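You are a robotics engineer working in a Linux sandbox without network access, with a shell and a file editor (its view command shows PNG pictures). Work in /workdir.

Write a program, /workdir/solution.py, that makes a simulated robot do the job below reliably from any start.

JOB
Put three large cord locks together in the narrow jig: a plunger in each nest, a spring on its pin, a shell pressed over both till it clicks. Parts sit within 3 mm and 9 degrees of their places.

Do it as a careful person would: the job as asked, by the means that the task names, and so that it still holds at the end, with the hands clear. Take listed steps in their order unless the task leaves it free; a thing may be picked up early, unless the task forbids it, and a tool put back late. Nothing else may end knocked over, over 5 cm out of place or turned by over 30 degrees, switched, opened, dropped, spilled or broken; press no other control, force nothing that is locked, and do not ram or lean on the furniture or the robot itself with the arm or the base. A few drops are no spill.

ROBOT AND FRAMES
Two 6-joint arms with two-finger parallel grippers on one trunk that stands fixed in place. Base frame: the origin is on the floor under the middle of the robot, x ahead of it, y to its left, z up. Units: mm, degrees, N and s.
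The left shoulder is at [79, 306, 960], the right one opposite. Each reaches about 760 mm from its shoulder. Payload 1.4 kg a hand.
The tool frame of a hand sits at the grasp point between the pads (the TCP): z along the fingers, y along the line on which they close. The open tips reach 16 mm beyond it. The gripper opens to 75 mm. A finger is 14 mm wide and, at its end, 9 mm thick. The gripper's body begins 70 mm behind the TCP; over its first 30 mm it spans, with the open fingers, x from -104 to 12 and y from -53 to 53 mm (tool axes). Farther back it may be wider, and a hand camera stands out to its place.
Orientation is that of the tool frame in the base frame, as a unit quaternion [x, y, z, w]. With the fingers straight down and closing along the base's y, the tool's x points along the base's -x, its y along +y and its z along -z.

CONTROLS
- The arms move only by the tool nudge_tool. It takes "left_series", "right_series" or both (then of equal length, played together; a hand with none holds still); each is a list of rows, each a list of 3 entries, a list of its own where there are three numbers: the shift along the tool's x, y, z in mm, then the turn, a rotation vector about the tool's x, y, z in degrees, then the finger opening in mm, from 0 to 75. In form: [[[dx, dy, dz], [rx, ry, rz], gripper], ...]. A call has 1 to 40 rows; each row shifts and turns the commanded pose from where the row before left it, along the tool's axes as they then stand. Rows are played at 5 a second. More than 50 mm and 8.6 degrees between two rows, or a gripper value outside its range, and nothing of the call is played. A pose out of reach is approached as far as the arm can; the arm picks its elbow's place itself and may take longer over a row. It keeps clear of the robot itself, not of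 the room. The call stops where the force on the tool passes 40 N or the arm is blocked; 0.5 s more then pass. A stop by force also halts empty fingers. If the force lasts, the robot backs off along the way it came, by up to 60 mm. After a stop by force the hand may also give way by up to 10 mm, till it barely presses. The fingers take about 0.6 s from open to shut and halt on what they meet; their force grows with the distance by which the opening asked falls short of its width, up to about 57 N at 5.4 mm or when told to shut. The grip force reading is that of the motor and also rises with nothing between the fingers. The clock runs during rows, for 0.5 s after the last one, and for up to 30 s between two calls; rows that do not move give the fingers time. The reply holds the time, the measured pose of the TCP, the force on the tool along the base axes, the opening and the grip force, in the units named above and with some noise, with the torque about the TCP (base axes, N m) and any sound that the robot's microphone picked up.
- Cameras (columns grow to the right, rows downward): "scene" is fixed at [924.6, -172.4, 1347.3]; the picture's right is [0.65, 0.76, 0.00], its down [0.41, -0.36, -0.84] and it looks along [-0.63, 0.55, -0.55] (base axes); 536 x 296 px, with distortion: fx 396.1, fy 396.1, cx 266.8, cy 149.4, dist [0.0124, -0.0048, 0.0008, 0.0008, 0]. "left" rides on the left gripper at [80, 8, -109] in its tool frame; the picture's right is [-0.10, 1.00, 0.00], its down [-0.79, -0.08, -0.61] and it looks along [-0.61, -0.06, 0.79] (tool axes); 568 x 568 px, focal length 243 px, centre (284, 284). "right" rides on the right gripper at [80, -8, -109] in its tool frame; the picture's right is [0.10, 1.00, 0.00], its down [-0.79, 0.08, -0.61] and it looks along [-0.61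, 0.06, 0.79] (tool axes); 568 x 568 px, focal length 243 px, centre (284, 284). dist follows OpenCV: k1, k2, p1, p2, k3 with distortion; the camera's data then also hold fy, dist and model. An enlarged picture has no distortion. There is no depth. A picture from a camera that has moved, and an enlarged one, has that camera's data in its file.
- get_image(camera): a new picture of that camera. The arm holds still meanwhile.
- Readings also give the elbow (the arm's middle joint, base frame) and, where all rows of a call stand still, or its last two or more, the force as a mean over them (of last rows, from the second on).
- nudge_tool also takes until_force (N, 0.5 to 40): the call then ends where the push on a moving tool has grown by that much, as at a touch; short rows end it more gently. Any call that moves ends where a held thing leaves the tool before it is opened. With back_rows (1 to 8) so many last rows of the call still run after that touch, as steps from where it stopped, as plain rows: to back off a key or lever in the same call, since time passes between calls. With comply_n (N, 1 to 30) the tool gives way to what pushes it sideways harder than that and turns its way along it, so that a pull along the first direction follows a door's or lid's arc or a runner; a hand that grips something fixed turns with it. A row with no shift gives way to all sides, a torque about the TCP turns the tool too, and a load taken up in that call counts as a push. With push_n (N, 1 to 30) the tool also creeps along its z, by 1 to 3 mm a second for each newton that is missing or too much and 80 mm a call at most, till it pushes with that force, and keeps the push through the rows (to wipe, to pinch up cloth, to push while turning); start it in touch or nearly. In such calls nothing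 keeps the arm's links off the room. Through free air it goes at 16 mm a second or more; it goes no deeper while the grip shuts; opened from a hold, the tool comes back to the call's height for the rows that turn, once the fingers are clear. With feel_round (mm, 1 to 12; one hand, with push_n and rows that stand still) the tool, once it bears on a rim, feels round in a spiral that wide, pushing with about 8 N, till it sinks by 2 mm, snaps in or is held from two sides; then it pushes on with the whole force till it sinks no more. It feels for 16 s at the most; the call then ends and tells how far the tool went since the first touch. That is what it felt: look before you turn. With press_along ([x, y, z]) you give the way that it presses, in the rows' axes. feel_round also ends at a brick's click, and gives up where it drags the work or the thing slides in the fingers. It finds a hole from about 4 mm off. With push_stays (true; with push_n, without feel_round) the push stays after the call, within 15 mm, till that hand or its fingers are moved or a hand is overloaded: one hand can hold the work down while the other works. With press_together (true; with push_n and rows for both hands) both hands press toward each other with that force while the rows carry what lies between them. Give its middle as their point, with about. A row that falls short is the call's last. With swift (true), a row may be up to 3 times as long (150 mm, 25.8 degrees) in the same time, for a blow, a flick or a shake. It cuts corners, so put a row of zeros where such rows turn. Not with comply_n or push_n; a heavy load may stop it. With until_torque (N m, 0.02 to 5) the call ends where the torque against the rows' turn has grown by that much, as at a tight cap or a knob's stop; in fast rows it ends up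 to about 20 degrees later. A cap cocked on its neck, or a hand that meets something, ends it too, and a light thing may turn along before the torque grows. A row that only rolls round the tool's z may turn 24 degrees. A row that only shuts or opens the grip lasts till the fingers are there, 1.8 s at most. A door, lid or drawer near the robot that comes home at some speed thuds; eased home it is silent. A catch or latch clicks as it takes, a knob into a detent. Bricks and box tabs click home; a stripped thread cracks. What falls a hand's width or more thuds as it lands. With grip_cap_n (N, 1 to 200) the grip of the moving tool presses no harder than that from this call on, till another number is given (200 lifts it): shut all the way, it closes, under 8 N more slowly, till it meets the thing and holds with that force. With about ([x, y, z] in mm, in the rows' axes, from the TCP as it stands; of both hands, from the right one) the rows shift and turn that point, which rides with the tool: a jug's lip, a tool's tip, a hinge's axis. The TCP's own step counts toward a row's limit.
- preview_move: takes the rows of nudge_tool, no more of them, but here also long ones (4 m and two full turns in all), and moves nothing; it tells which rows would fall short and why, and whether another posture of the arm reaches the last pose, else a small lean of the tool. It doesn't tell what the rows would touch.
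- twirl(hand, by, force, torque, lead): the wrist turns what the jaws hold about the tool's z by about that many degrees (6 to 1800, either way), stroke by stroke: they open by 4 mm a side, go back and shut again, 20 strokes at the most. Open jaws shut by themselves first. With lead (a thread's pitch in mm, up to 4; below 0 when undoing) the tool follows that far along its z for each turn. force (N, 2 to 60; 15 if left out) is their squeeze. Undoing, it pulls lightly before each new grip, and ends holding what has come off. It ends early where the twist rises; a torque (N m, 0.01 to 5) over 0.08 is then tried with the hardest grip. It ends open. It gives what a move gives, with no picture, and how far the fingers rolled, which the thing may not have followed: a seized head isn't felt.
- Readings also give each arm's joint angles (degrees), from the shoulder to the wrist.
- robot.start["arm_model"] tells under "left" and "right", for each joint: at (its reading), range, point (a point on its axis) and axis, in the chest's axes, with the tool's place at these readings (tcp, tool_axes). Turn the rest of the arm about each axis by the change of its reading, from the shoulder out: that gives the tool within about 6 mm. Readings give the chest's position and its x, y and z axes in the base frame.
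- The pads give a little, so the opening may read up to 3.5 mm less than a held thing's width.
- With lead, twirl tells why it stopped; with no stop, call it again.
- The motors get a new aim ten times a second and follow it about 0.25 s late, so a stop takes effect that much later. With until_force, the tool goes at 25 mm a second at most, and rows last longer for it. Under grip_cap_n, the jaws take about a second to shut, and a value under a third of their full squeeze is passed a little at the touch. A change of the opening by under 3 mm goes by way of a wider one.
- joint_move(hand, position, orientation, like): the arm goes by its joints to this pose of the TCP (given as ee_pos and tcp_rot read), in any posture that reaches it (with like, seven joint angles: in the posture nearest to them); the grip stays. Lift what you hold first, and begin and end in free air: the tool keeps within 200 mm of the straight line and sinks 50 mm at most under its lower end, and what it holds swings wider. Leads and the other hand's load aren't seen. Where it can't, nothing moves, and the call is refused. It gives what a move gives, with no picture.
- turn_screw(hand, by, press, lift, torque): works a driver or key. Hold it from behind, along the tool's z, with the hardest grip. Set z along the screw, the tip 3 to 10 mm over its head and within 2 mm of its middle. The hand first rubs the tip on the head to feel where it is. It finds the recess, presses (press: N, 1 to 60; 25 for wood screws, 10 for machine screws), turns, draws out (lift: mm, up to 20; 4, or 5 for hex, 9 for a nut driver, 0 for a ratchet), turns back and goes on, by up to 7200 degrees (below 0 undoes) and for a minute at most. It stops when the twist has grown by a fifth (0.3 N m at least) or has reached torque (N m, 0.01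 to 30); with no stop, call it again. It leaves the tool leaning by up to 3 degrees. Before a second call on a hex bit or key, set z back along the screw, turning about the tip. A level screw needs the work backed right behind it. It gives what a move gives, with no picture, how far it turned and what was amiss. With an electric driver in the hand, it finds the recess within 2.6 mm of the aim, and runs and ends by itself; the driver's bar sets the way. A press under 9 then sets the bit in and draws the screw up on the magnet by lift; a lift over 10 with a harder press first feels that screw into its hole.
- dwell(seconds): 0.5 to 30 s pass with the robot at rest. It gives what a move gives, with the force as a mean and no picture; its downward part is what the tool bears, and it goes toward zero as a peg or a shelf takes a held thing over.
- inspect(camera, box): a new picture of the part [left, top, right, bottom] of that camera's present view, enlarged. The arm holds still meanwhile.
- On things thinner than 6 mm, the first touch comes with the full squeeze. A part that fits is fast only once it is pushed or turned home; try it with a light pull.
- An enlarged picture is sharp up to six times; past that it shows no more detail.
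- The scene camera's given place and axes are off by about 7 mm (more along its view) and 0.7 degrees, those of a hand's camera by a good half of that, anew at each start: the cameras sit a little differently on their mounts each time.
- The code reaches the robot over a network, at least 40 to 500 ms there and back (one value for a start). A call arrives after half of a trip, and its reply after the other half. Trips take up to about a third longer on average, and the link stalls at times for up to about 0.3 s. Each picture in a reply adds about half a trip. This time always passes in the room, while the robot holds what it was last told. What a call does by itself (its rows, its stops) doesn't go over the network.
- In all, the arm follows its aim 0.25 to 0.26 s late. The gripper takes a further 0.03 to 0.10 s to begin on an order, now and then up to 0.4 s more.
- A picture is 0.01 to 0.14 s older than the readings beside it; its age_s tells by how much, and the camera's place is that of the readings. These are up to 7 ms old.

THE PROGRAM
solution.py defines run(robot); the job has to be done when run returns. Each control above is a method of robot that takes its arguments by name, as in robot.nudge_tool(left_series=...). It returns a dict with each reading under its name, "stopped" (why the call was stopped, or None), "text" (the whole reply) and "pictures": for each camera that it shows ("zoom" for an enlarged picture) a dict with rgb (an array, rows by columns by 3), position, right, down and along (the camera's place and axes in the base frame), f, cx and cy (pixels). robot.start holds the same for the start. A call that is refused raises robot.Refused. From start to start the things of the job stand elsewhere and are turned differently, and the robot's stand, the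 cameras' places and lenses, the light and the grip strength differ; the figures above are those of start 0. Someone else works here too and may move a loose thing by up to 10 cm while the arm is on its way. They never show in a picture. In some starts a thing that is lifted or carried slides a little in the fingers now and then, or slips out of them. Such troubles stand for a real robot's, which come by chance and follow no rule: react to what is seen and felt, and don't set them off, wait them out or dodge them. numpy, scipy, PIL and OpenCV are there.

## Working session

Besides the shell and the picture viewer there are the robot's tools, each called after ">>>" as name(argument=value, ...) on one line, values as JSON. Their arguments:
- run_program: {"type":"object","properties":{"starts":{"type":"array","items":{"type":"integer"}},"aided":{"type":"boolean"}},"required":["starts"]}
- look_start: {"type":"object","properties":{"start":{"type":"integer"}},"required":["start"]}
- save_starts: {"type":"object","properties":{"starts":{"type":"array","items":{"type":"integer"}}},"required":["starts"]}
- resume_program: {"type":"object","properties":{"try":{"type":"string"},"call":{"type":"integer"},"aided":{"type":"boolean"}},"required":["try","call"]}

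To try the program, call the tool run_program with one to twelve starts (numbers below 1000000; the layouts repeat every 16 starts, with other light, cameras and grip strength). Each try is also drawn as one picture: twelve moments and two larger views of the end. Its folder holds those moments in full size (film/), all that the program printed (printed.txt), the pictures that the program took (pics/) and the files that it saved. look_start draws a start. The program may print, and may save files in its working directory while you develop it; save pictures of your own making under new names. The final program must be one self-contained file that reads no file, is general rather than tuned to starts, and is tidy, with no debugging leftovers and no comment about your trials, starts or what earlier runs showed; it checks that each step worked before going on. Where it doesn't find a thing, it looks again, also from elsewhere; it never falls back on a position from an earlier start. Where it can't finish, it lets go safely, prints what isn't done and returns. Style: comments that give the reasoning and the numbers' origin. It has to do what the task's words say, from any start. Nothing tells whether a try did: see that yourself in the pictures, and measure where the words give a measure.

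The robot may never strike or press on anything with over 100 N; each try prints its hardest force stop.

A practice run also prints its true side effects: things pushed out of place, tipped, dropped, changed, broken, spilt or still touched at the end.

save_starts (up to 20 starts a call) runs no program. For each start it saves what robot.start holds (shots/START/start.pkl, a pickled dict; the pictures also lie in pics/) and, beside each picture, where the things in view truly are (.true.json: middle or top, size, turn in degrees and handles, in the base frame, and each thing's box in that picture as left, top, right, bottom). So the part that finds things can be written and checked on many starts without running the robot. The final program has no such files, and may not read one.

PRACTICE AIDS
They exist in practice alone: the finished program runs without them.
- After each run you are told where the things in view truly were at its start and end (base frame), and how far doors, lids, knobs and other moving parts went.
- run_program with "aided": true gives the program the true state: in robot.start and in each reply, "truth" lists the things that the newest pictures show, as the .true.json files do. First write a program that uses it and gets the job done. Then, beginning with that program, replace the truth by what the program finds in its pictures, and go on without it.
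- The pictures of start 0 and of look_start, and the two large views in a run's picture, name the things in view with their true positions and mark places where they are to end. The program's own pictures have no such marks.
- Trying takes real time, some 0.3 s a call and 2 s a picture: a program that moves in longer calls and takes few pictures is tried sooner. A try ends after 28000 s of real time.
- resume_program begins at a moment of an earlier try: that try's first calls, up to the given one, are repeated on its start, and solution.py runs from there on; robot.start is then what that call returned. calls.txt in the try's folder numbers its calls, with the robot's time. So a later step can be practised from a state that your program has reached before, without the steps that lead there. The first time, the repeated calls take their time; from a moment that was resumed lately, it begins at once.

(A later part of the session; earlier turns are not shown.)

```bash
cd /workdir/dev; cat p5_kin.py p6_arm.py
```

```text
# ----------------------------------------------------------------------------
# Arm kinematics.
# ----------------------------------------------------------------------------
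JOINTS = [0, 1, 3, 4, 5, 6]                   # the third of the seven readings is no joint


def read_pose(reply, hand):
    return pose(Rotation.from_quat(reply[hand + '_tcp_rot']).as_matrix(), reply[hand + '_ee_pos'])


class Chain:
    """An arm: base turn, three parallel pitch joints, then two wrist joints whose axes meet."""

    def __init__(self, start, hand):
        model = start['arm_model'][hand]
        chest = pose(Rotation.from_matrix(np.array(start['chest axes']).T).as_matrix(),
                     start['chest position'])
        at = np.array(model['at'])[JOINTS] * DEG
        axes = unit(np.array(model['axis'])[JOINTS]) @ chest[:3, :3].T
        points = apply(chest, np.array(model['point'])[JOINTS])
        self.limits = np.array(model['range'])[JOINTS] * DEG
        # Undo the readings to get the axes at zero.
        undo = np.eye(4)
        self.axes, self.points = np.zeros((6, 3)), np.zeros((6, 3))
        for k in range(6):
            self.axes[k], self.points[k] = undo[:3, :3] @ axes[k], apply(undo, points[k])
            undo = screw(self.axes[k], self.points[k], -at[k]) @ undo
        tool = pose(Rotation.from_matrix(np.array(model['tool_axes']).T).as_matrix(), model['tcp'])
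        self.tool = undo @ chest @ tool
        # The wrist's centre, and the arm's plane at zero with (out, up) as its coordinates.
        self.wrist = self.points[4] + self.axes[4] * ((self.points[5] - self.points[4]) @ self.axes[4])
        self.out = unit(np.cross(self.axes[1], Z))
        self.flat = [complex((p - self.points[0]) @ self.out, p[2])
                     for p in (*self.points[1:4], self.wrist)]

    def links(self, q):
        frames = [np.eye(4)]
        for k in range(6):
            frames.append(frames[-1] @ screw(self.axes[k], self.points[k], q[k]))
        return frames

    def forward(self, q):
        return self.links(q)[6] @ self.tool

    def jacobian(self, q):
        """The tool's shift and turn (base axes) per radian of each joint."""
        frames = self.links(q)
        tcp = (frames[6] @ self.tool)[:3, 3]
        axes = np.array([F[:3, :3] @ a for F, a in zip(frames, self.axes)])
        points = np.array([apply(F, p) for F, p in zip(frames, self.points)])
        return np.c_[np.cross(axes, tcp - points), axes].T

    def skeleton(self, q):
        """Shoulder, elbow, forearm's end and wrist centre for joint angles (..., 6)."""
        pitch = np.cumsum(q[..., 1:4], -1)
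        flat = self.flat[0] + np.cumsum(np.diff(self.flat) * np.exp(-1j * pitch), -1)
        flat = np.concatenate([np.full_like(flat[..., :1], self.flat[0]), flat], -1)
        way = heading(self.out) + q[..., :1] * np.sign(self.axes[0, 2])
        return np.stack([self.points[0, 0] + flat.real * np.cos(way),
                         self.points[0, 1] + flat.real * np.sin(way), flat.imag], -1)

    def inverse(self, T):
        """Joint angles (elbow up) for tool poses (..., 4, 4), and their least distance from a limit.

        That distance is negative out of reach.
        """
        D = np.asarray(T) @ inv(self.tool)
        wrist = D[..., :3, :3] @ self.wrist + D[..., :3, 3]
        dx, dy = wrist[..., 0] - self.points[0, 0], wrist[..., 1] - self.points[0, 1]
        turn = np.angle((dx + 1j * dy) * np.exp(-1j * heading(self.out)))
        c, s = np.cos(turn)[..., None], np.sin(turn)[..., None]
        out = c * self.out + s * np.cross(Z, self.out)
        side = np.cross(Z, out)
        roll_axis = D[..., :3, :3] @ self.axes[5]
        # At zero the roll axis lies along the pitch axis: the fifth angle is the one between them.
        start = self.axes[5] @ self.axes[1]
        q5 = np.arccos(np.clip((roll_axis * side).sum(-1) * np.sign(start), -1, 1))
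        bend_axis = unit(np.cross(side * np.sign(start), roll_axis))
        bend0 = complex(self.axes[4] @ self.out, self.axes[4, 2])
        pitch = -np.angle(((bend_axis * out).sum(-1) + 1j * bend_axis[..., 2]) / bend0)
        turned = D[..., :3, :3] @ self.axes[4]
        q6 = np.arctan2((np.cross(bend_axis, turned) * roll_axis).sum(-1), (bend_axis * turned).sum(-1))
        shoulder, elbow, fore, centre = self.flat
        span = np.hypot(dx, dy) + 1j * wrist[..., 2] - (centre - fore) * np.exp(-1j * pitch) - shoulder
        a, b, d = abs(elbow - shoulder), abs(fore - elbow), np.abs(span)
        cos_bend = (d * d - a * a - b * b) / (2 * a * b)
        bend = np.arccos(np.clip(cos_bend, -1, 1))
        upper = np.angle(span) + np.arctan2(b * np.sin(bend), a + b * np.cos(bend))
        q2 = np.angle(elbow - shoulder) - upper
        q3 = np.angle(fore - elbow) - (upper - bend) - q2
        q = np.stack([turn * np.sign(self.axes[0, 2]), q2, q3, pitch - q2 - q3, q5, q6], -1)
        q = (q + np.pi) % (2 * np.pi) - np.pi
        room = np.minimum(q - self.limits[:, 0], self.limits[:, 1] - q).min(-1)
        return q, np.where(cos_bend > 1, (a + b - d) / a - 0.04, room)


# ----------------------------------------------------------------------------
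# Cameras and arms.
# ----------------------------------------------------------------------------
class Mishap(Exception):
    """A step has not worked: look again and try anew."""


# Half of each joint's backlash, which the readings do not show, and how far its motor lags behind
# its aim through friction. Both are from small moves to and fro in front of the jig.
BACKLASH = np.array([0.145, 0.07, 0.01, 0.02, 0.065, 0.04]) * DEG
FRICTION = np.array([0.06, 0.33, 0.12, 0.55, 0.35, 0.45]) * DEG
# The base and the last two joints move the tool out of the arm's plane.
SIDEWAYS = np.array([True, False, False, False, True, True])
# The base joint comes slowly to its angle from so far, so that its backlash ends up on a known side.
RUN_UP = np.array([0.5, 0, 0, 0, 0, 0]) * DEG
# A hand that pitches by so much for each mm that it comes down keeps shoulder, elbow and wrist all
# turning one way. Otherwise one of them sticks, and the tool strays by up to 3 mm.
RAKE = 0.2 * DEG
# N mm per radian that a joint's motor gives for lagging behind its aim, from presses on the jig.
STIFFNESS = np.array([250, 420, 280, 22, 20, 20]) * 1e3
# A load of so many N is a touch: the force reading's noise is under 1 N.
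TOUCH = 3.5
LINK_BALL = np.r_[box(28, 28, 28), 48 * np.eye(3), -48 * np.eye(3)]


class Camera:
    def __init__(self, robot, name, node):
        self.robot, self.name, self.node = robot, name, node
        self.whole = View(robot.start['pictures'][name], node)
        self.blockers = []

    def look(self, point=None, radius=0.0):
        """A new picture, enlarged till it just holds a ball round the point."""
        size = self.whole.size
        zoom = 0 if point is None else min(size.min() / (2 * radius * self.whole.scale(point)), 6)
        if zoom < 1.15:
            return View(self.robot.get_image(camera=self.name)['pictures'][self.name], self.node, self.blockers)
        half = size / zoom / 2
        middle = np.clip(self.whole.project(point), half, size - half)
        return View(self.enlarged(np.r_[middle - half, middle + half].round()), self.node, self.blockers)

    def enlarged(self, frame):
        return self.robot.inspect(camera=self.name, box=[int(v) for v in frame])['pictures']['zoom']

    def scan(self, points, fineness):
        """Enlarged pictures, joined into one, that show these points at up to so many pixels per mm."""
        size, uv = self.whole.size, self.whole.project(points)
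        tile = np.round(size / np.clip(fineness / self.whole.scale(points.mean(0)), 1.5, 6))
        # Neighbours overlap by two pixels, as the whole picture is slightly distorted.
        cells = np.unique((uv - uv.min(0)) // (tile - 2), axis=0)
        corners = np.unique(np.clip(np.floor(uv.min(0)) + cells * (tile - 2), 0, size - tile), axis=0)
        pictures = [self.enlarged(np.r_[corner, corner + tile]) for corner in corners]
        first = pictures[0]
        places = np.round([[first['cx'] - p['cx'], first['cy'] - p['cy']] for p in pictures]).astype(int)
        places -= places.min(0)
        height, width = first['rgb'].shape[:2]
        rgb = np.empty((*(places.max(0)[::-1] + (height, width)), 3), np.uint8)
        rgb[:] = np.median(np.concatenate([p['rgb'][::8, ::8] for p in pictures]), (0, 1))
        for (u, v), p in zip(places, pictures):
            rgb[v:v + height, u:u + width] = p['rgb']
        return View(dict(first, rgb=rgb, cx=first['cx'] + places[0, 0], cy=first['cy'] + places[0, 1]),
                    self.node, self.blockers)


class ReadingError:
    """Learns how the tool's true pose differs from its reading: a Gaussian process.

    The sizes come from comparing readings with pictures of the jig: most of the error is a
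    constant offset of each joint, a little changes with posture, and half a millimetre
    holds only till the arm has moved on by a few centimetres.
    """

    def __init__(self, chain):
        self.chain, self.places, self.infos, self.pulls = chain, [], [], []
        self.solver = None

    def place(self, q, travel):
        T, J = self.chain.forward(q), self.chain.jacobian(q)
        turn_only, frame, tool = J.copy(), np.eye(6), np.kron(np.eye(2), T[:3, :3])
        turn_only[:3], frame[:3, 3:] = 0, -skew(T[:3, 3] - [500, 0, TABLE])
        steady = np.c_[J * 1.6 * DEG, turn_only * 0.5 * DEG, frame @ spread(10, 0.7) ** 0.5,
                       tool @ spread(1.5, 0.15) ** 0.5]
        return q, travel, steady, np.c_[J * 0.045 * DEG, spread(0.33, 0.02) ** 0.5]

    @staticmethod
    def kernel(a, b):
        (qa, sa, fa, ga), (qb, sb, fb, gb) = ([np.array(v) for v in zip(*p)] for p in (a, b))
        alike = np.exp(-0.5 * ((qa[:, None] - qb[None]) ** 2).sum(2) / (32 * DEG) ** 2)
        recent = np.exp(-np.abs(sa[:, None] - sb[None]) / 25)
        return (np.vstack(fa) @ np.vstack(fb).T + np.kron(alike, spread(0.9, 0.28))
                + np.kron(recent, np.ones((6, 6))) * (np.vstack(ga) @ np.vstack(gb).T))

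    def add(self, q, travel, info, pull):
        if self.places and travel - self.places[-1][1] < 0.5:
            self.infos[-1], self.pulls[-1] = self.infos[-1] + info, self.pulls[-1] + pull
        else:
            # The first fixes are wide pictures of the jig and stay; of the rest the oldest go.
            for series, item in ((self.places, self.place(q, travel)), (self.infos, info), (self.pulls, pull)):
                series[:] = series[:8] + series[8:][-50:] + [item]
        self.solver = None

    def predict(self, q, travel):
        here = [self.place(q, travel)]
        prior = self.kernel(here, here)
        if not self.places:
            return np.zeros(6), prior
        if self.solver is None:
            info = block_diag(*self.infos)
            self.solver = np.linalg.solve(np.eye(len(info)) + info @ self.kernel(self.places, self.places),
                                          np.c_[np.concatenate(self.pulls), info])
        k = self.kernel(here, self.places)
        cov = prior - k @ self.solver[:, 1:] @ k.T
        return k @ self.solver[:, 0], (cov + cov.T) / 2 + spread(0.1, 0.02)


class Arm:
    """One arm. `tool` is the node of its true pose; the camera and the fingers hang on it."""

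    def __init__(self, robot, hand):
        self.robot, self.hand, self.chain = robot, hand, Chain(robot.start, hand)
        self.error = ReadingError(self.chain)
        self.read = read_pose(robot.start, hand)
        self.travel, self.way = 0.0, np.ones(6)          # each joint's last sense of turning
        self.idle = np.zeros(6, bool)                    # joints whose aims rest amid their slack
        self.width = self.opening = min(robot.start[hand + '_width'], 75)
        self.given_mount = inv(self.read) @ View(robot.start['pictures'][hand]).read
        self.tool = Node(self.read)
        self.body = Node(np.eye(4), hand_shape(self.width), parent=self.tool)
        self.camera = Camera(robot, hand, Node(self.given_mount, parent=self.tool))
        self.limbs = Node(np.eye(4))
        # The upward force read after a descent in free air, and what the hand now bears beyond it.
        self.friction, self.load, self.bent = 2.5, 0.0, False
        self.sounds, self.lookouts = [], []
        self.sync(self.read)
        # The joint angles round which the present command holds the arm, and their variance (mm2).
        self.rest, self.doubt, self.lead = self.q, 9.0, 0

    def sync(self, reading=None):
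        """Learn from any fit of the tool since the last reading, and take a new one."""
        tool, read = self.tool, self.read
        if reading is not None:
            motors = self.chain.inverse(reading)[0]
            q = motors - self.way * BACKLASH
            if self.idle[0]:
                q[0] = np.clip(self.q[0], motors[0] - BACKLASH[0], motors[0] + BACKLASH[0])
            read = self.chain.forward(q)
        if tool.cov is not tool.prior_cov and not self.bent:
            after, before = np.linalg.inv(tool.cov), np.linalg.inv(tool.prior_cov)
            self.error.add(self.q, self.travel, after - before,
                           after @ gap(tool.local, self.read) - before @ gap(tool.prior, self.read))
        moved = gap(read, self.read)
        self.travel += max(norm(moved[:3]) + 60 * norm(moved[3:]) - 0.4, 0)
        self.read, self.q = read, self.chain.inverse(read)[0]
        self.offset, cov = self.error.predict(self.q, self.travel)
        # Under a load the arm bends unread, by about 2 mm for 15 N. Nothing is learned from that.
        self.bent = self.load > TOUCH
        tool.reset(nudged(read, self.offset), cov + self.bent * spread(0.13 * self.load, 0.03 * self.load))
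        self.limbs.shape = Shape()
        bones = self.chain.skeleton(self.q)
        for a, b in zip(bones, bones[1:]):
            self.limbs.shape.solid(np.r_[a + LINK_BALL, b + LINK_BALL], edges=False)

    def calibrate(self):
        """Find the camera's true place on the hand from how it sees the fingers, open and nearly shut."""
        mount, tool = self.camera.node, self.tool
        mount.reset(self.given_mount, spread(4, 0.5))
        tool.reset(tool.local, None)
        wide = View(self.robot.start['pictures'][self.hand], mount), Node(np.eye(4), finger_shape(self.width),
                                                                         parent=tool)
        fit([wide], blurs=(6, 4, 2, 1), step=3, seek=10)
        self.grip(14)
        close = self.look(self.tool.T[:3, 3], 36), Node(np.eye(4), finger_shape(self.width), parent=tool)
        close[0].blockers = []
        tool.reset(tool.local, None)
        fit([wide, close], blurs=(4, 2, 1, 1), step=3, seek=3)
        mount.reset(mount.local, None)
        self.sync()

    def look(self, point=None, radius=0.0):
        view = self.camera.look(point, radius)
        self.sync(view.read @ inv(self.given_mount))
        return view

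    def joints(self, goal):
        """The joint readings at which the tool truly has this pose."""
        q = self.chain.inverse(nudged(goal, -self.offset))[0]
        far = norm(gap(goal, self.tool.T)[:3])
        return self.chain.inverse(nudged(goal, -self.error.predict(q, self.travel + far)[0]))[0]

    def follow(self, path, touch=False, push=None):
        """Go through joint angles, one a row. With `touch` the hand may come to bear on something.

        A joint that turns back has its friction and backlash taken up at once, so that all start together.
        A sideways joint that is not needed is aimed at the middle of them, where the aim's jitter
        does not move it. With `push`, one number a row, the aims lead further by what makes the tool
        push straight down so hard.
        """
        def aim():
            return self.chain.forward(self.rest + self.way * ~self.idle * (FRICTION + BACKLASH) + self.lead)

        last, rows, first, farthest = aim(), [], self.rest, self.rest
        self.idle = SIDEWAYS & (np.abs(np.array(path) - first).max(0) < 0.02 * DEG)
        for k, q in enumerate(path):
            self.way = np.where((farthest - q) * self.way > 0.03 * DEG, -self.way, self.way)
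            farthest = np.where((q - farthest) * self.way > 0, q, farthest)
            self.rest = q
            self.lead = 0 if push is None else -push[k] * self.chain.jacobian(q)[2] / STIFFNESS
            step = gap(aim(), last)
            pieces = int(max(norm(step[:3]) / 48, norm(step[3:]) / (8.4 * DEG))) + 1
            for _ in range(pieces):
                new = nudged(last, step / pieces)
                row, last = inv(last) @ new, new
                rows.append([row[:3, 3].tolist(), (rotvec(row[:3, :3]) / DEG).tolist(), self.opening])
        rows.append([[0, 0, 0], [0, 0, 0], self.opening])
        for k in range(0, len(rows), 40):
            reply = self.robot.nudge_tool(**{self.hand + '_series': rows[k:k + 40]})
            self.sounds.append(str(reply.get('heard')))
            self.width, self.force = reply[self.hand + '_width'], np.array(reply[self.hand + '_ft_force'])
            self.load = max(self.force[2] - self.friction, 0) * touch
            self.body.shape = hand_shape(self.width)
            self.sync(read_pose(reply, self.hand))
            if reply['stopped']:
                # After a stop the command is the reading.
                self.rest, self.lead, self.doubt = self.q - self.way * ~self.idle * FRICTION, 0, 9.0
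                raise Mishap(f"the {self.hand} arm was stopped: {reply['stopped']}")
        far = norm(self.chain.jacobian(self.q)[:3] @ (self.rest - first))
        if far > 0.01 and push is None and not self.bent:
            # The arm stops at random within 0.5 mm of where the command holds it: average that out.
            self.doubt += 0.2 ** 2 + (0.03 * far) ** 2
            gain = self.doubt / (self.doubt + 0.5 ** 2)
            self.rest = self.rest + (self.q - self.rest) * [gain * (not self.idle[0]), gain, gain, gain, 1, 1]
            self.doubt *= 1 - gain

    def line(self, start, end, pace):
        """Joint angles that take the tool straight from one set to another, `pace` mm a row."""
        a, b = self.chain.forward(start), self.chain.forward(end)
        step = gap(b, a)
        count = int(max(norm(step[:3]) / pace, norm(step[3:]) / (6 * DEG))) + 1
        return list(self.chain.inverse(np.array([nudged(a, step * (k + 1) / count) for k in range(count)]))[0])

    def raked(self, tool, point, height):
        """The pose from which the hand comes down by a height to `tool`. `point`, in the tool's frame, goes straight."""
        axis = self.chain.jacobian(self.chain.inverse(tool)[0])[3:, 1]
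        return shift(0, 0, height) @ screw(axis, apply(tool, point), -RAKE * height) @ tool

    def spare(self, q, point, kept):
        """Joint angles that put a point of the hand where q does, as far as they can without the joints `kept`."""
        target, q = apply(self.chain.forward(q), point), np.where(kept, self.rest, q)
        ways = np.array([[1, 0, 0, 0, 0, 0], [0, 1, 0, -1, 0, 0], [0, 0, 1, -1, 0, 0]]).T[:, int(kept[0]):]
        for _ in range(2):
            T, J = self.chain.forward(q), self.chain.jacobian(q)
            moves = (J[:3] - skew(T[:3, :3] @ point) @ J[3:]) @ ways
            q = q + ways @ np.linalg.lstsq(moves, target - apply(T, point), rcond=None)[0]
        return q

    def aside(self, goal, point):
        """How far a point of the hand is from its goal across the arm's plane, which a descent does not mend."""
        return (apply(self.tool.T, point) - apply(goal, point)) @ self.chain.jacobian(self.q)[3:, 1]

    def land(self, goal, point, leeway):
        """Come down on a pose in free air, always in the same way, till the readings are within a leeway."""
        for attempt in range(8):
            q = self.joints(goal)
            # The last two joints are too sticky for small turns.
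            q = self.spare(q, point, (np.arange(6) > 3) & (np.abs(q - self.rest) < 0.9 * DEG))
            tool = self.chain.forward(q)
            path = self.chain.inverse(np.array([self.raked(tool, point, h) for h in (8, 8, 8, 5.4, 2.7, 0)]))[0]
            path -= np.outer([1, 1, 0.5, 0, 0, 0], RUN_UP)
            self.follow([*self.line(self.rest, path[0], 8), *path[1:]])
            self.friction += 0.5 * (self.force[2] - self.friction)
            if (abs(self.aside(goal, point)) < leeway * (1 + 0.1 * attempt)
                    and norm(apply(self.tool.T, point) - apply(goal, point)) < 1 + leeway):
                return

    def descend(self, goal, point):
        """Go on down to a pose, in the arm's plane. What is amiss in that plane is mended in the first row."""
        q = self.spare(self.joints(goal(0)), point, SIDEWAYS)
        height = (apply(self.chain.forward(self.rest), point) - apply(self.chain.forward(q), point))[2]
        heights = np.linspace(height, 0, int(abs(height) / 2.5) + 2)[1:]
        self.follow([self.spare(self.joints(goal(h)), point, SIDEWAYS) for h in heights], True)

    def rise(self, height):
        """Straight up, as far as the arm reaches."""
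        steps = np.linspace(0, height, int(height / 4) + 2)[1:]
        path, room = self.chain.inverse(np.array([shift(0, 0, s) @ self.chain.forward(self.rest) for s in steps]))
        self.follow(path[:int(np.cumprod(room > 0).sum())])

    def slide(self, way, pace=2.0):
        """Move straight and slowly by a shift, maybe against something."""
        end = self.chain.inverse(shift(way) @ self.chain.forward(self.rest))[0]
        self.follow(self.line(self.rest, end, pace), True)

    def bear_down(self, start, end):
        """Change the downward push from one force to another, by up to 3 N a row, and hold it briefly."""
        push = np.r_[np.linspace(start, end, int(abs(end - start) / 3) + 2)[1:], end]
        self.follow([self.rest] * len(push), True, push)

    @property
    def empty(self):
        """Fingers that hold something stay at least 2 mm wider than they are asked to."""
        return self.width < self.opening + 0.8

    def grip(self, opening):
        self.opening = float(np.clip(opening, 0, 75))
        self.follow([self.rest] * 3, True)
```

```bash
cd /workdir/dev; cat p7_space.py p8_find.py
```

```text
# ----------------------------------------------------------------------------
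# Keeping clear of things.
# ----------------------------------------------------------------------------
def prism(T, x, y, z, pad=0.0):
    """The planes of a box that is carried down to the floor: what clears it may rise straight up."""
    planes = [[1, 0, 0, -x[1]], [-1, 0, 0, x[0]], [0, 1, 0, -y[1]], [0, -1, 0, y[0]], [0, 0, 1, -z[1]]]
    return (np.array(planes) - [0, 0, 0, pad]) @ inv(T)


def prism_round(node, pad=0.0):
    """The upright prism that holds a node's shape, turned like its flattest axis."""
    axes = node.T[:3, :3].T
    frame = pose(rot(Z * heading(axes[np.abs(axes[:, 2]).argmin()])), node.T[:3, 3])
    corners = apply(inv(frame) @ node.T, node.shape.corners)
    return prism(frame, *np.c_[corners.min(0), corners.max(0)], pad)


def outside(planes, points):
    return (np.asarray(points) @ planes[:, :3].T + planes[:, 3]).max(-1)


def leaflet_prism(T, pad):
    planes = [[1, 0, 0, -210], [-1, 0, 0, -210], [0, -0.867, 0.498, -83.7], [0, 0.988, 0.155, -95.3], [0, 0, 1, -265]]
    return (np.array(planes) - [0, 0, 0, pad]) @ inv(T)


def cluster(points, radii):
    """Balls, with the middle and the radius of one that holds them all."""
    points = np.asarray(points, float)
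    middle = (points.min(0) + points.max(0)) / 2
    return points, np.broadcast_to(radii, len(points)), middle, (np.linalg.norm(points - middle, axis=1) + radii).max()


# What a finger touches is stouter than it looks: 14 mm wide and 9 thick at its end, which is rounded.
# Rows: the tool's z, then the finger's least and greatest x and its outer face's distance from the pad.
FINGER_BULK = np.array([(-50, -64, 7.5, 23.5), (-12.8, -30.5, 7, 13), (14, -7, 7, 9.5), (17.4, -4.2, 4.2, 9)])


@functools.cache
def hand_balls(width, play=0.0):
    """The hand as clusters of balls, fingertips first, as each finger opens by `play` from a width.

    The eyes guide only the fingertips, so farther back the radii grow by what 1.5 degrees would make.
    """
    groups = []
    for stations in ((17.4, 14, 11.5, 9, 6, 3), (0, -4, -8, -12.8, -18), (-24, -31, -38, -44, -50)):
        points = []
        for z in stations:
            back, front, outer = (np.interp(z, FINGER_BULK[:, 0], column) for column in FINGER_BULK.T[1:])
            sides = width / 2 + np.linspace(0, outer + play, 4)
            points.append(grid(np.linspace(back, front, 3 if z > 5 else 5), np.r_[sides, -sides], [z]))
        groups.append(np.concatenate(points))
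    for x in ((-104, -90, -75), (-60, -46, -32), (-17, -3, 12)):
        groups.append(np.r_[grid(x, np.linspace(-53, 53, 9), [-70]), grid(x[::2], [-53, 0, 53], [-100])])
    return [cluster(p, 0.026 * np.maximum(np.hypot(p[:, 0], p[:, 2] - FINGER_TIP) - 8, 0)) for p in groups] + [
        cluster([[80, 8, -109], [80, -8, -109], [55, 0, -112], [30, 0, -115]], [21, 21, 17, 17]),
        cluster([[-44, 0, z] for z in (-120, -150, -180)], 46)]


class Space:
    """The room's obstacles as convex prisms. Floors are those that fingertips may come close to."""

    def __init__(self, floors, others):
        self.floors, self.planes = len(floors), np.array([*floors, *others])

    def gaps(self, points):
        """(..., 3) -> (..., obstacle): distance from each, a little low near its edges."""
        return functools.reduce(np.maximum, (points @ p[:, :3].T + p[:, 3] for p in self.planes.transpose(1, 0, 2)))

    def hand(self, tools, clusters, enough=8.0):
        """For tool poses (n, 4, 4): how far the fingertips stay off the floors, and all else off all.

        Distances beyond `enough` are given as that.
        """
        least = np.full((2, len(tools)), float(enough))
        for k, (points, radii, middle, reach) in enumerate(clusters):
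            i, j = np.nonzero(self.gaps(tools[:, :3, :3] @ middle + tools[:, :3, 3]) < reach + enough)
            planes = self.planes[j] @ tools[i]
            gaps = functools.reduce(np.maximum, (p[:, :3] @ points.T + p[:, 3:] for p in planes.transpose(1, 0, 2)))
            np.minimum.at(least, (((j >= self.floors) | (k > 0)).astype(int), i), (gaps - radii).min(1))
        return least

    def links(self, chain, q):
        """How far the forearm and the wrist stay off all, for joint angles (n, 6)."""
        _, elbow, fore, wrist = np.moveaxis(chain.skeleton(q), 1, 0)
        return self.gaps(np.array([elbow, (elbow + fore) / 2, (elbow + 3 * fore) / 4, fore, wrist])).min((0, 2)) - 55


# Out of the way of the other arm and of the scene camera: drawn in, raised and turned outward.
PARKED = {'left': np.array([-50, -10, 95, 78, 90, 0]) * DEG, 'right': np.array([-50, -10, 95, 78, 90, 0]) * DEG}


def joint_line(chain, a, b, pace):
    """Joint angles evenly from a to b, so that the tool goes about `pace` mm a row."""
    far = norm(chain.forward(a)[:3, 3] - chain.forward(b)[:3, 3])
    count = int(max(far / pace, np.abs(b - a).max() / (0.2 * pace * DEG))) + 1
    return a + (b - a) * np.linspace(0, 1, count + 1)[1:, None]


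def route(arm, goal, space, load=None, pace=30.0):
    """Joint readings that take the arm to the readings `goal`: up, across and down, as low as is safe."""
    chain = arm.chain
    balls = hand_balls(round(max(arm.width, arm.opening)))
    if load is not None:
        balls = balls + [cluster(apply(load.local, box(*load.kind.half)), 1.0)]

    def raised(q, z):
        T = chain.forward(q)
        rise = max(z - T[2, 3], 0)
        steps = np.linspace(0, rise, int(rise / (0.6 * pace)) + 2)
        path, room = chain.inverse(np.array([shift(0, 0, s) @ T for s in steps]))
        return path[:max(int(np.cumprod(room > 2 * DEG).sum()), 1)]

    def clearance(path):
        tools = np.array([nudged(chain.forward(q), arm.offset) for q in path])
        return min(space.hand(tools, balls, 15).min(), space.links(chain, path).min())

    best = None
    for z in TABLE + np.array([45, 60, 80, 105, 140, 190, 250]):
        up, down = raised(arm.q, z), raised(goal, z)[::-1]
        drawn_in = [np.r_[q[0], PARKED[arm.hand][1:]] for q in (up[-1], down[0])]
        for stops in [[]] + ([drawn_in[:1], drawn_in[1:], drawn_in] if z > TABLE + 100 else []):
            corners = [up[-1], *stops, down[0]]
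            room = min(clearance(np.r_[[a], joint_line(chain, a, b, 10)]) for a, b in zip(corners, corners[1:]))
            # Corners are cut by a few mm on the move, so the arm rests for a row at each.
            across = [q for a, b in zip(corners, corners[1:]) for q in (a, *joint_line(chain, a, b, pace))]
            path = [*up[1:], *across, *down]
            if room >= 12:
                return path
            if best is None or room > best[0]:
                best = room, path
    return best[1] if best[0] > 3 else None


# ----------------------------------------------------------------------------
# Finding the board and the jig.
# ----------------------------------------------------------------------------
def colours(rgb):
    """Soft masks: the green mat, the brown board and the dark grey of the jig."""
    r, g, b = (cv2.GaussianBlur(rgb.astype(np.float32), (0, 0), 0.7) + 5).transpose(2, 0, 1)
    light = (r + g + b) / 3
    green = np.clip(((g - r) / light - 0.10) / 0.12, 0, 1)
    brown = np.clip(((r - g) / light - 0.08) / 0.10, 0, 1) * np.clip(((g - b) / light + 0.02) / 0.08, 0, 1)
    grey = (np.clip((0.30 - (np.abs(g - r) + np.abs(g - b)) / light) / 0.12, 0, 1)
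            * np.clip((170 - light) / 40, 0, 1))
    return green, brown, grey


def slab_guesses(view, inner, outer, z, half, count):
    """Poses on the table of a rectangle, z high, that has the colour `inner` with `outer` round it."""
    cell, reach = 5.0, 130
    steps = np.arange(-reach, reach + 1) * cell
    guesses, scores = [], []
    size = (2 * np.round(np.array(half) / cell) + 1).astype(int)
    for yaw in np.arange(0, 180, 4) * DEG:
        # Squares round the middle of the arms' common reach, along the rectangle's own axes.
        points = apply(pose(rot(Z * yaw), [450, 0, z]), grid(steps, steps, [0.0])).reshape(len(steps), -1, 3)
        uv = view.project(points)
        a, b = (view.sample(m, uv) * view.inside(uv) for m in (inner, outer))
        within, around = ([cv2.boxFilter(m, -1, tuple(int(n) for n in s[::-1]), normalize=False) for m in (a, b)]
                          for s in (size, size + 6))
        rim = np.prod(size + 6) - np.prod(size)
        score = within[0] / np.prod(size) + (0.5 * (around[1] - within[1]) - (around[0] - within[0])) / rim
        for i, j in zip(*np.nonzero((score == cv2.dilate(score, np.ones((9, 9)))) & (score > 0.3))):
            guesses.append([*points[i, j, :2], yaw / DEG * 2])
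            scores.append(score[i, j])
    if not guesses:
        return []
    guesses = np.array(guesses)
    return [pose(rot(Z * guesses[k, 2] / 2 * DEG), [*guesses[k, :2], 0])
            for k in peaks(guesses, np.array(scores), 30, count)]


def slide_fit(view, body, span, span_deg, others=()):
    """Search round a body's pose on its level with the camera held still, then fit it. Returns its support."""
    view, start, cov = view.frozen(), body.T, spread([20, 20, 0.01], [0.01, 0.01, 10])
    # Over more than about 35 mm the body's looks change too much for one search.
    count, results = int(span / 36) + 1, [(0.0, start)]
    for x, y in grid(*[(2 * np.arange(count) + 1 - count) * span / count] * 2):
        body.reset(shift(x, y, 0) @ start, cov)
        probe, first, reach = Probe(view, body, others, 2, 3.0), body.T, 1.15 * span / count
        if probe.n < max(0.25 * probe.whole, 20):
            continue
        centre = first[:3, 3]
        step = max(1.5 / view.scale(centre), reach / 12)
        moves = grid(*[np.arange(-reach, reach + 0.1, step)] * 2, np.linspace(-span_deg, span_deg, 13) * DEG)
        R = Rotation.from_rotvec(moves[:, 2:] * Z).as_matrix().transpose(0, 2, 1)
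        pick = np.linspace(0, probe.n - 1, 120).astype(int)
        scores = view.match((probe.points[pick] - centre) @ R + centre + (moves * [1, 1, 0])[:, None],
                            probe.directions[pick] @ R, max(1, round(0.7 * step * view.scale(centre))))
        for k in peaks(moves * [1, 1, 100], scores, 2.5 * step, 3):
            body.reset(nudged(first, np.r_[moves[k, :2], 0, 0, 0, moves[k, 2]]), cov)
            results.append((mean_support(fit([(view, body)], others, (2.5, 1.5, 1), 4.0)), body.T))
    support, T = max(results, key=lambda r: r[0])
    body.reset(T, cov)
    return support


# ----------------------------------------------------------------------------
# Finding the parts.
# ----------------------------------------------------------------------------
class Part(Node):
    def __init__(self, kind, T, cov, parent=None):
        super().__init__(T, kind.shape, cov, parent)
        self.kind = kind
        self.nest = None                      # its number, once the part is in one
        self.home = False                     # it sits there as it should
        self.clicked = False
        self.doubt = 0.0                      # a cost that lets other parts go first


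def lying_spread(kind, R, mm, deg):
    """How a resting part may differ from a guess: only an upright shell can rock, in its own plane."""
    cov = spread([mm, mm, 0.3], [0.5, 0.5, 0.01 if kind is SPRING and abs(R[2, 2]) > 0.5 else deg])
    if kind is SHELL and abs(R[2, 1]) < 0.5:
        cov[3:, 3:] += np.outer(R[:, 1], R[:, 1]) * (6 * DEG) ** 2
    return cov


def whiteness(view):
    """Soft mask of white plastic. The mat is low in red and the board in blue."""
    if 'white' not in view.fields:
        level = cv2.GaussianBlur(view.rgb[..., ::2].min(2).astype(np.float32), (0, 0), 1)
        mat = colours(view.rgb)[0] > 0.5
        usual = np.median(level[mat]) if mat.mean() > 0.03 else 70
        view.fields['white'] = np.clip((level - 1.15 * usual - 15) / 30, 0, 1)
    return view.fields['white']


def coverage(view, part, mask, others):
    """The mean of a mask over the part's visible bulk, and in a band round its outline."""
    points = apply(part.T, part.shape.corners[:, None] * np.array([0.45, 0.8])[:, None]).reshape(-1, 3)
    points = points[view.inside(view.project(points)) & ~view.blocked(points, others, part)]
    if len(points) < 12:
        return 0.0, 0.0
    hull = cv2.convexHull(view.project(apply(part.T, part.shape.corners)).astype(np.float32))[:, 0]
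    band = hull + unit(hull - hull.mean(0)) * 3 * view.scale(part.T[:3, 3])
    return tuple(float(view.sample(mask, p[None]).mean()) for p in (view.project(points), band))


def judge(view, part, others):
    """How well a view bears a part out: as a share, and as mm of edge seen beyond what chance gives.

    The share is None if the view shows too little of the part.
    """
    probe = part.shape.probe(view, part, others, 4, 3.0)
    if probe.n < max(0.3 * probe.whole, 10) or not view.inside(view.project(apply(part.T, part.shape.corners))).all():
        return None, 0.0
    scale = view.scale(part.T[:3, 3])
    if part.kind is SPRING:
        inside, around = coverage(view, part, probe.view.tone[..., 0] / 100, others)
        share = probe.support() * np.clip((inside - around) / 0.45, 0, 1)
    else:
        share = probe.support(max(1.0, 0.17 * scale)) * min(coverage(view, part, whiteness(view), others)[0] / 0.2, 1)
    return share, (share - 0.55) * probe.n * max(3.0 / scale, 0.25)


def guess_poses(view, pixel, kind):
    """Slide a kind's outline round a pixel in all its resting poses: the best (score, turn, pixel)."""
    eye, spot = view.cam.T[:3, 3], view.on_level(pixel, TABLE + 12)
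    reach = max(0.8 * kind.half.max(), 9) * view.scale(spot)
    step = max(reach / 13, 1.5)
    shifts, guesses = grid(*[np.arange(-reach, reach, step)] * 2), []
    for rest, span in kind.rests:
        yaws, scores, middles = np.arange(0, span, 12 * DEG), [], []
        for yaw in yaws:
            T = pose(rot(Z * yaw) @ rest, spot)
            points, directions, _ = kind.shape.samples(apply(inv(T), eye), kind.half.max() / 6)
            points = apply(T, points)
            uv = view.project(points)
            across = unit(view.project(points + directions @ T[:3, :3].T) - uv)[:, ::-1] * [1, -1]
            seen = view.wires(T) if kind is SPRING else view
            score = seen.agreement(uv + shifts[:, None], across, max(round(0.7 * step), 1))
            scores.append(score.max())
            middles.append(pixel + shifts[score.argmax()])
        guesses += [(scores[k], rot(Z * yaws[k]) @ rest, middles[k])
                    for k in peaks(yaws[:, None], np.array(scores), 30 * DEG, 4 if span > 4 else 2)]
    return [g for g in guesses if g[0] > 0.65 * max(g[0] for g in guesses)]


def identify(views, pixel, kinds, levels, others):
    """The part of these kinds that best explains the views round a pixel of the first, or None.

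    levels(point, margin) gives the heights of the surfaces that a part may stand on near a point.
    """
    view, best, most = views[0], None, -5.0
    spot = view.on_level(pixel, TABLE + 12)
    blurs = np.array([1.2, 0.7, 0.4]) * np.clip(view.scale(spot), 2.5, 4)
    guesses = [(kind, *guess) for kind in kinds for guess in guess_poses(view, pixel, kind)]
    for kind, score, R, middle in guesses:
        for level in levels(spot, 18) if score > 0.5 * max(g[1] for g in guesses) else ():
            T = pose(R, view.on_level(middle, level + kind.height(R)))
            if level not in levels(T[:3, 3], 3):
                continue
            part = Part(kind, T, lying_spread(kind, R, 3, 10))
            pairs = [(v, part) for v in views]
            restore = remember(n for n in free_nodes(pairs) if n is not part)
            fit(pairs, others, blurs, 3.0)
            shares, lengths = zip(*(judge(v, part, others) for v in views))
            restore()
            # Most parts stand upright: it takes 6 mm more of edge to believe otherwise.
            evidence = sum(lengths) - 6 * (R[2, 2] < 0.5)
            if (shares[0] or 0) > 0.66 and evidence > most:
                best, most, part.doubt = part, evidence, 12 * max(0.9 - shares[0], 0)
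    return best


def find_parts(view, allowed, levels, known, furniture):
    """The parts in a view beside the known ones. allowed(points) tells where on the table they may be."""
    view, found = view.frozen(), []
    scale = view.scale(view.on_level(view.size / 2, TABLE))
    white = cv2.morphologyEx(whiteness(view), cv2.MORPH_OPEN, round_kernel(2 * scale))
    wiry = view.ripple(round_kernel(0.9 * scale)) * (1 - cv2.dilate(white, round_kernel(1.5 * scale)))
    for mask, size, kinds in ((white, 4, (PLUNGER, SHELL)), (wiry, 2, (SPRING,))):
        mask = cv2.GaussianBlur(mask, (0, 0), size * scale)
        pixels = np.argwhere(mask[::3, ::3] > 0.3)[:, ::-1] * 3
        spots = view.on_level(pixels, TABLE + 1)
        keep = allowed(spots)
        keep[keep] = ~view.blocked(spots[keep])
        pixels = pixels[keep]

        def unexplained(part):
            hull = cv2.convexHull(view.project(apply(part.T, part.shape.corners)).astype(np.float32))
            return np.array([cv2.pointPolygonTest(hull, p, True) < -2.5 * scale for p in pixels.tolist()], bool)

        for part in (*known, *found):
            pixels = pixels[unexplained(part)]
        for _ in range(30):
            if not len(pixels):
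                break
            pixel = pixels[mask[pixels[:, 1], pixels[:, 0]].argmax()]
            part = identify([view], pixel, kinds, levels, [*furniture, *known, *found])
            pixels = pixels[np.linalg.norm(pixels - pixel, axis=1) > 3.5 * size * scale]
            # What is mostly hidden behind another part may only have borrowed that one's edges.
            if part and allowed(part.T[None, :3, 3])[0] and not any(
                    p.shape.hides(apply(inv(p.T) @ part.T, part.shape.corners), apply(inv(p.T), view.cam.T[:3, 3]),
                                  1.0).mean() > 0.5 or norm(part.T[:3, 3] - p.T[:3, 3]) < 7 for p in (*known, *found)):
                found.append(part)
                pixels = pixels[unexplained(part)]
    return found


def seek_in_plane(views, kind, T, frame, span, span_deg, others):
    """Find a part that may have slid and turned from T in the x-z plane of a frame, as between the pads.

    Returns the share of it that the views bear out, and its pose.
    """
    views, axes = [v.frozen() for v in views], np.kron(np.eye(2), frame[:3, :3])
    cov = axes @ spread([2, 0.5, 2], [2, 6, 2]) @ axes.T
    steps = np.linspace(-span, span, 2 * int(span) + 1)
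    moves, turns = grid(steps, [0.0], steps) @ frame[:3, :3].T, np.arange(-span_deg, span_deg + 1, 6.0)
    scores = np.zeros((len(turns), len(moves)))
    for row, turn in zip(scores, turns):
        trial = Part(kind, screw(frame[:3, 1], T[:3, 3], turn * DEG) @ T, cov)
        for probe in (kind.shape.probe(v, trial, others, 2, 6.0) for v in views):
            if probe.n >= 10:
                row += probe.view.match(probe.points + moves[:, None], probe.directions,
                                        max(round(0.5 * probe.view.scale(T[:3, 3])), 1))
    guesses = np.c_[np.repeat(turns, len(moves)), np.tile(moves, (len(turns), 1))]
    best, most = (0.0, T), -np.inf
    for turn, *move in guesses[peaks(guesses, scores.ravel(), np.array([10, 2.5, 2.5, 2.5]), 5)]:
        trial = Part(kind, shift(move) @ screw(frame[:3, 1], T[:3, 3], turn * DEG) @ T, cov)
        fit([(v, trial) for v in views], others, (4, 2, 1), 4.0)
        shares, lengths = zip(*(judge(v, trial, others) for v in views))
        if sum(lengths) > most:
            best, most = (next((s for s in shares if s is not None), 0.0), trial.T), sum(lengths)
    return best


def spring_shows(view, plunger, others):
    """Whether a spring stands on a plunger's pin; None if the view cannot tell.

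    An empty notch looks much like wires, so only the spring's top counts. That stands clear of
    the notch in a view from 38 degrees off the plumb line or more.
    """
    side = np.cross(plunger.T[:3, 2], unit(plunger.T[:3, 3] - view.cam.T[:3, 3]))
    axis = apply(plunger.T, np.linspace(PIN_TIP + 2.5, NOTCH_FLOOR + 2 * SPRING_HALF[2] - 0.5, 9)[:, None] * Z)
    if view.blocked(axis, others).mean() > 0.3 or norm(side) < np.sin(38 * DEG):
        return None
    points = axis + np.array([-1.5, 0, 1.5, -7, -6, 6, 7])[:, None, None] * unit(side)
    wires = view.sample(view.wires(plunger.T).tone[..., 0], view.project(points)).mean(1) / 100
    return bool(wires[:3].mean() - wires[3:].mean() > 0.3)
```

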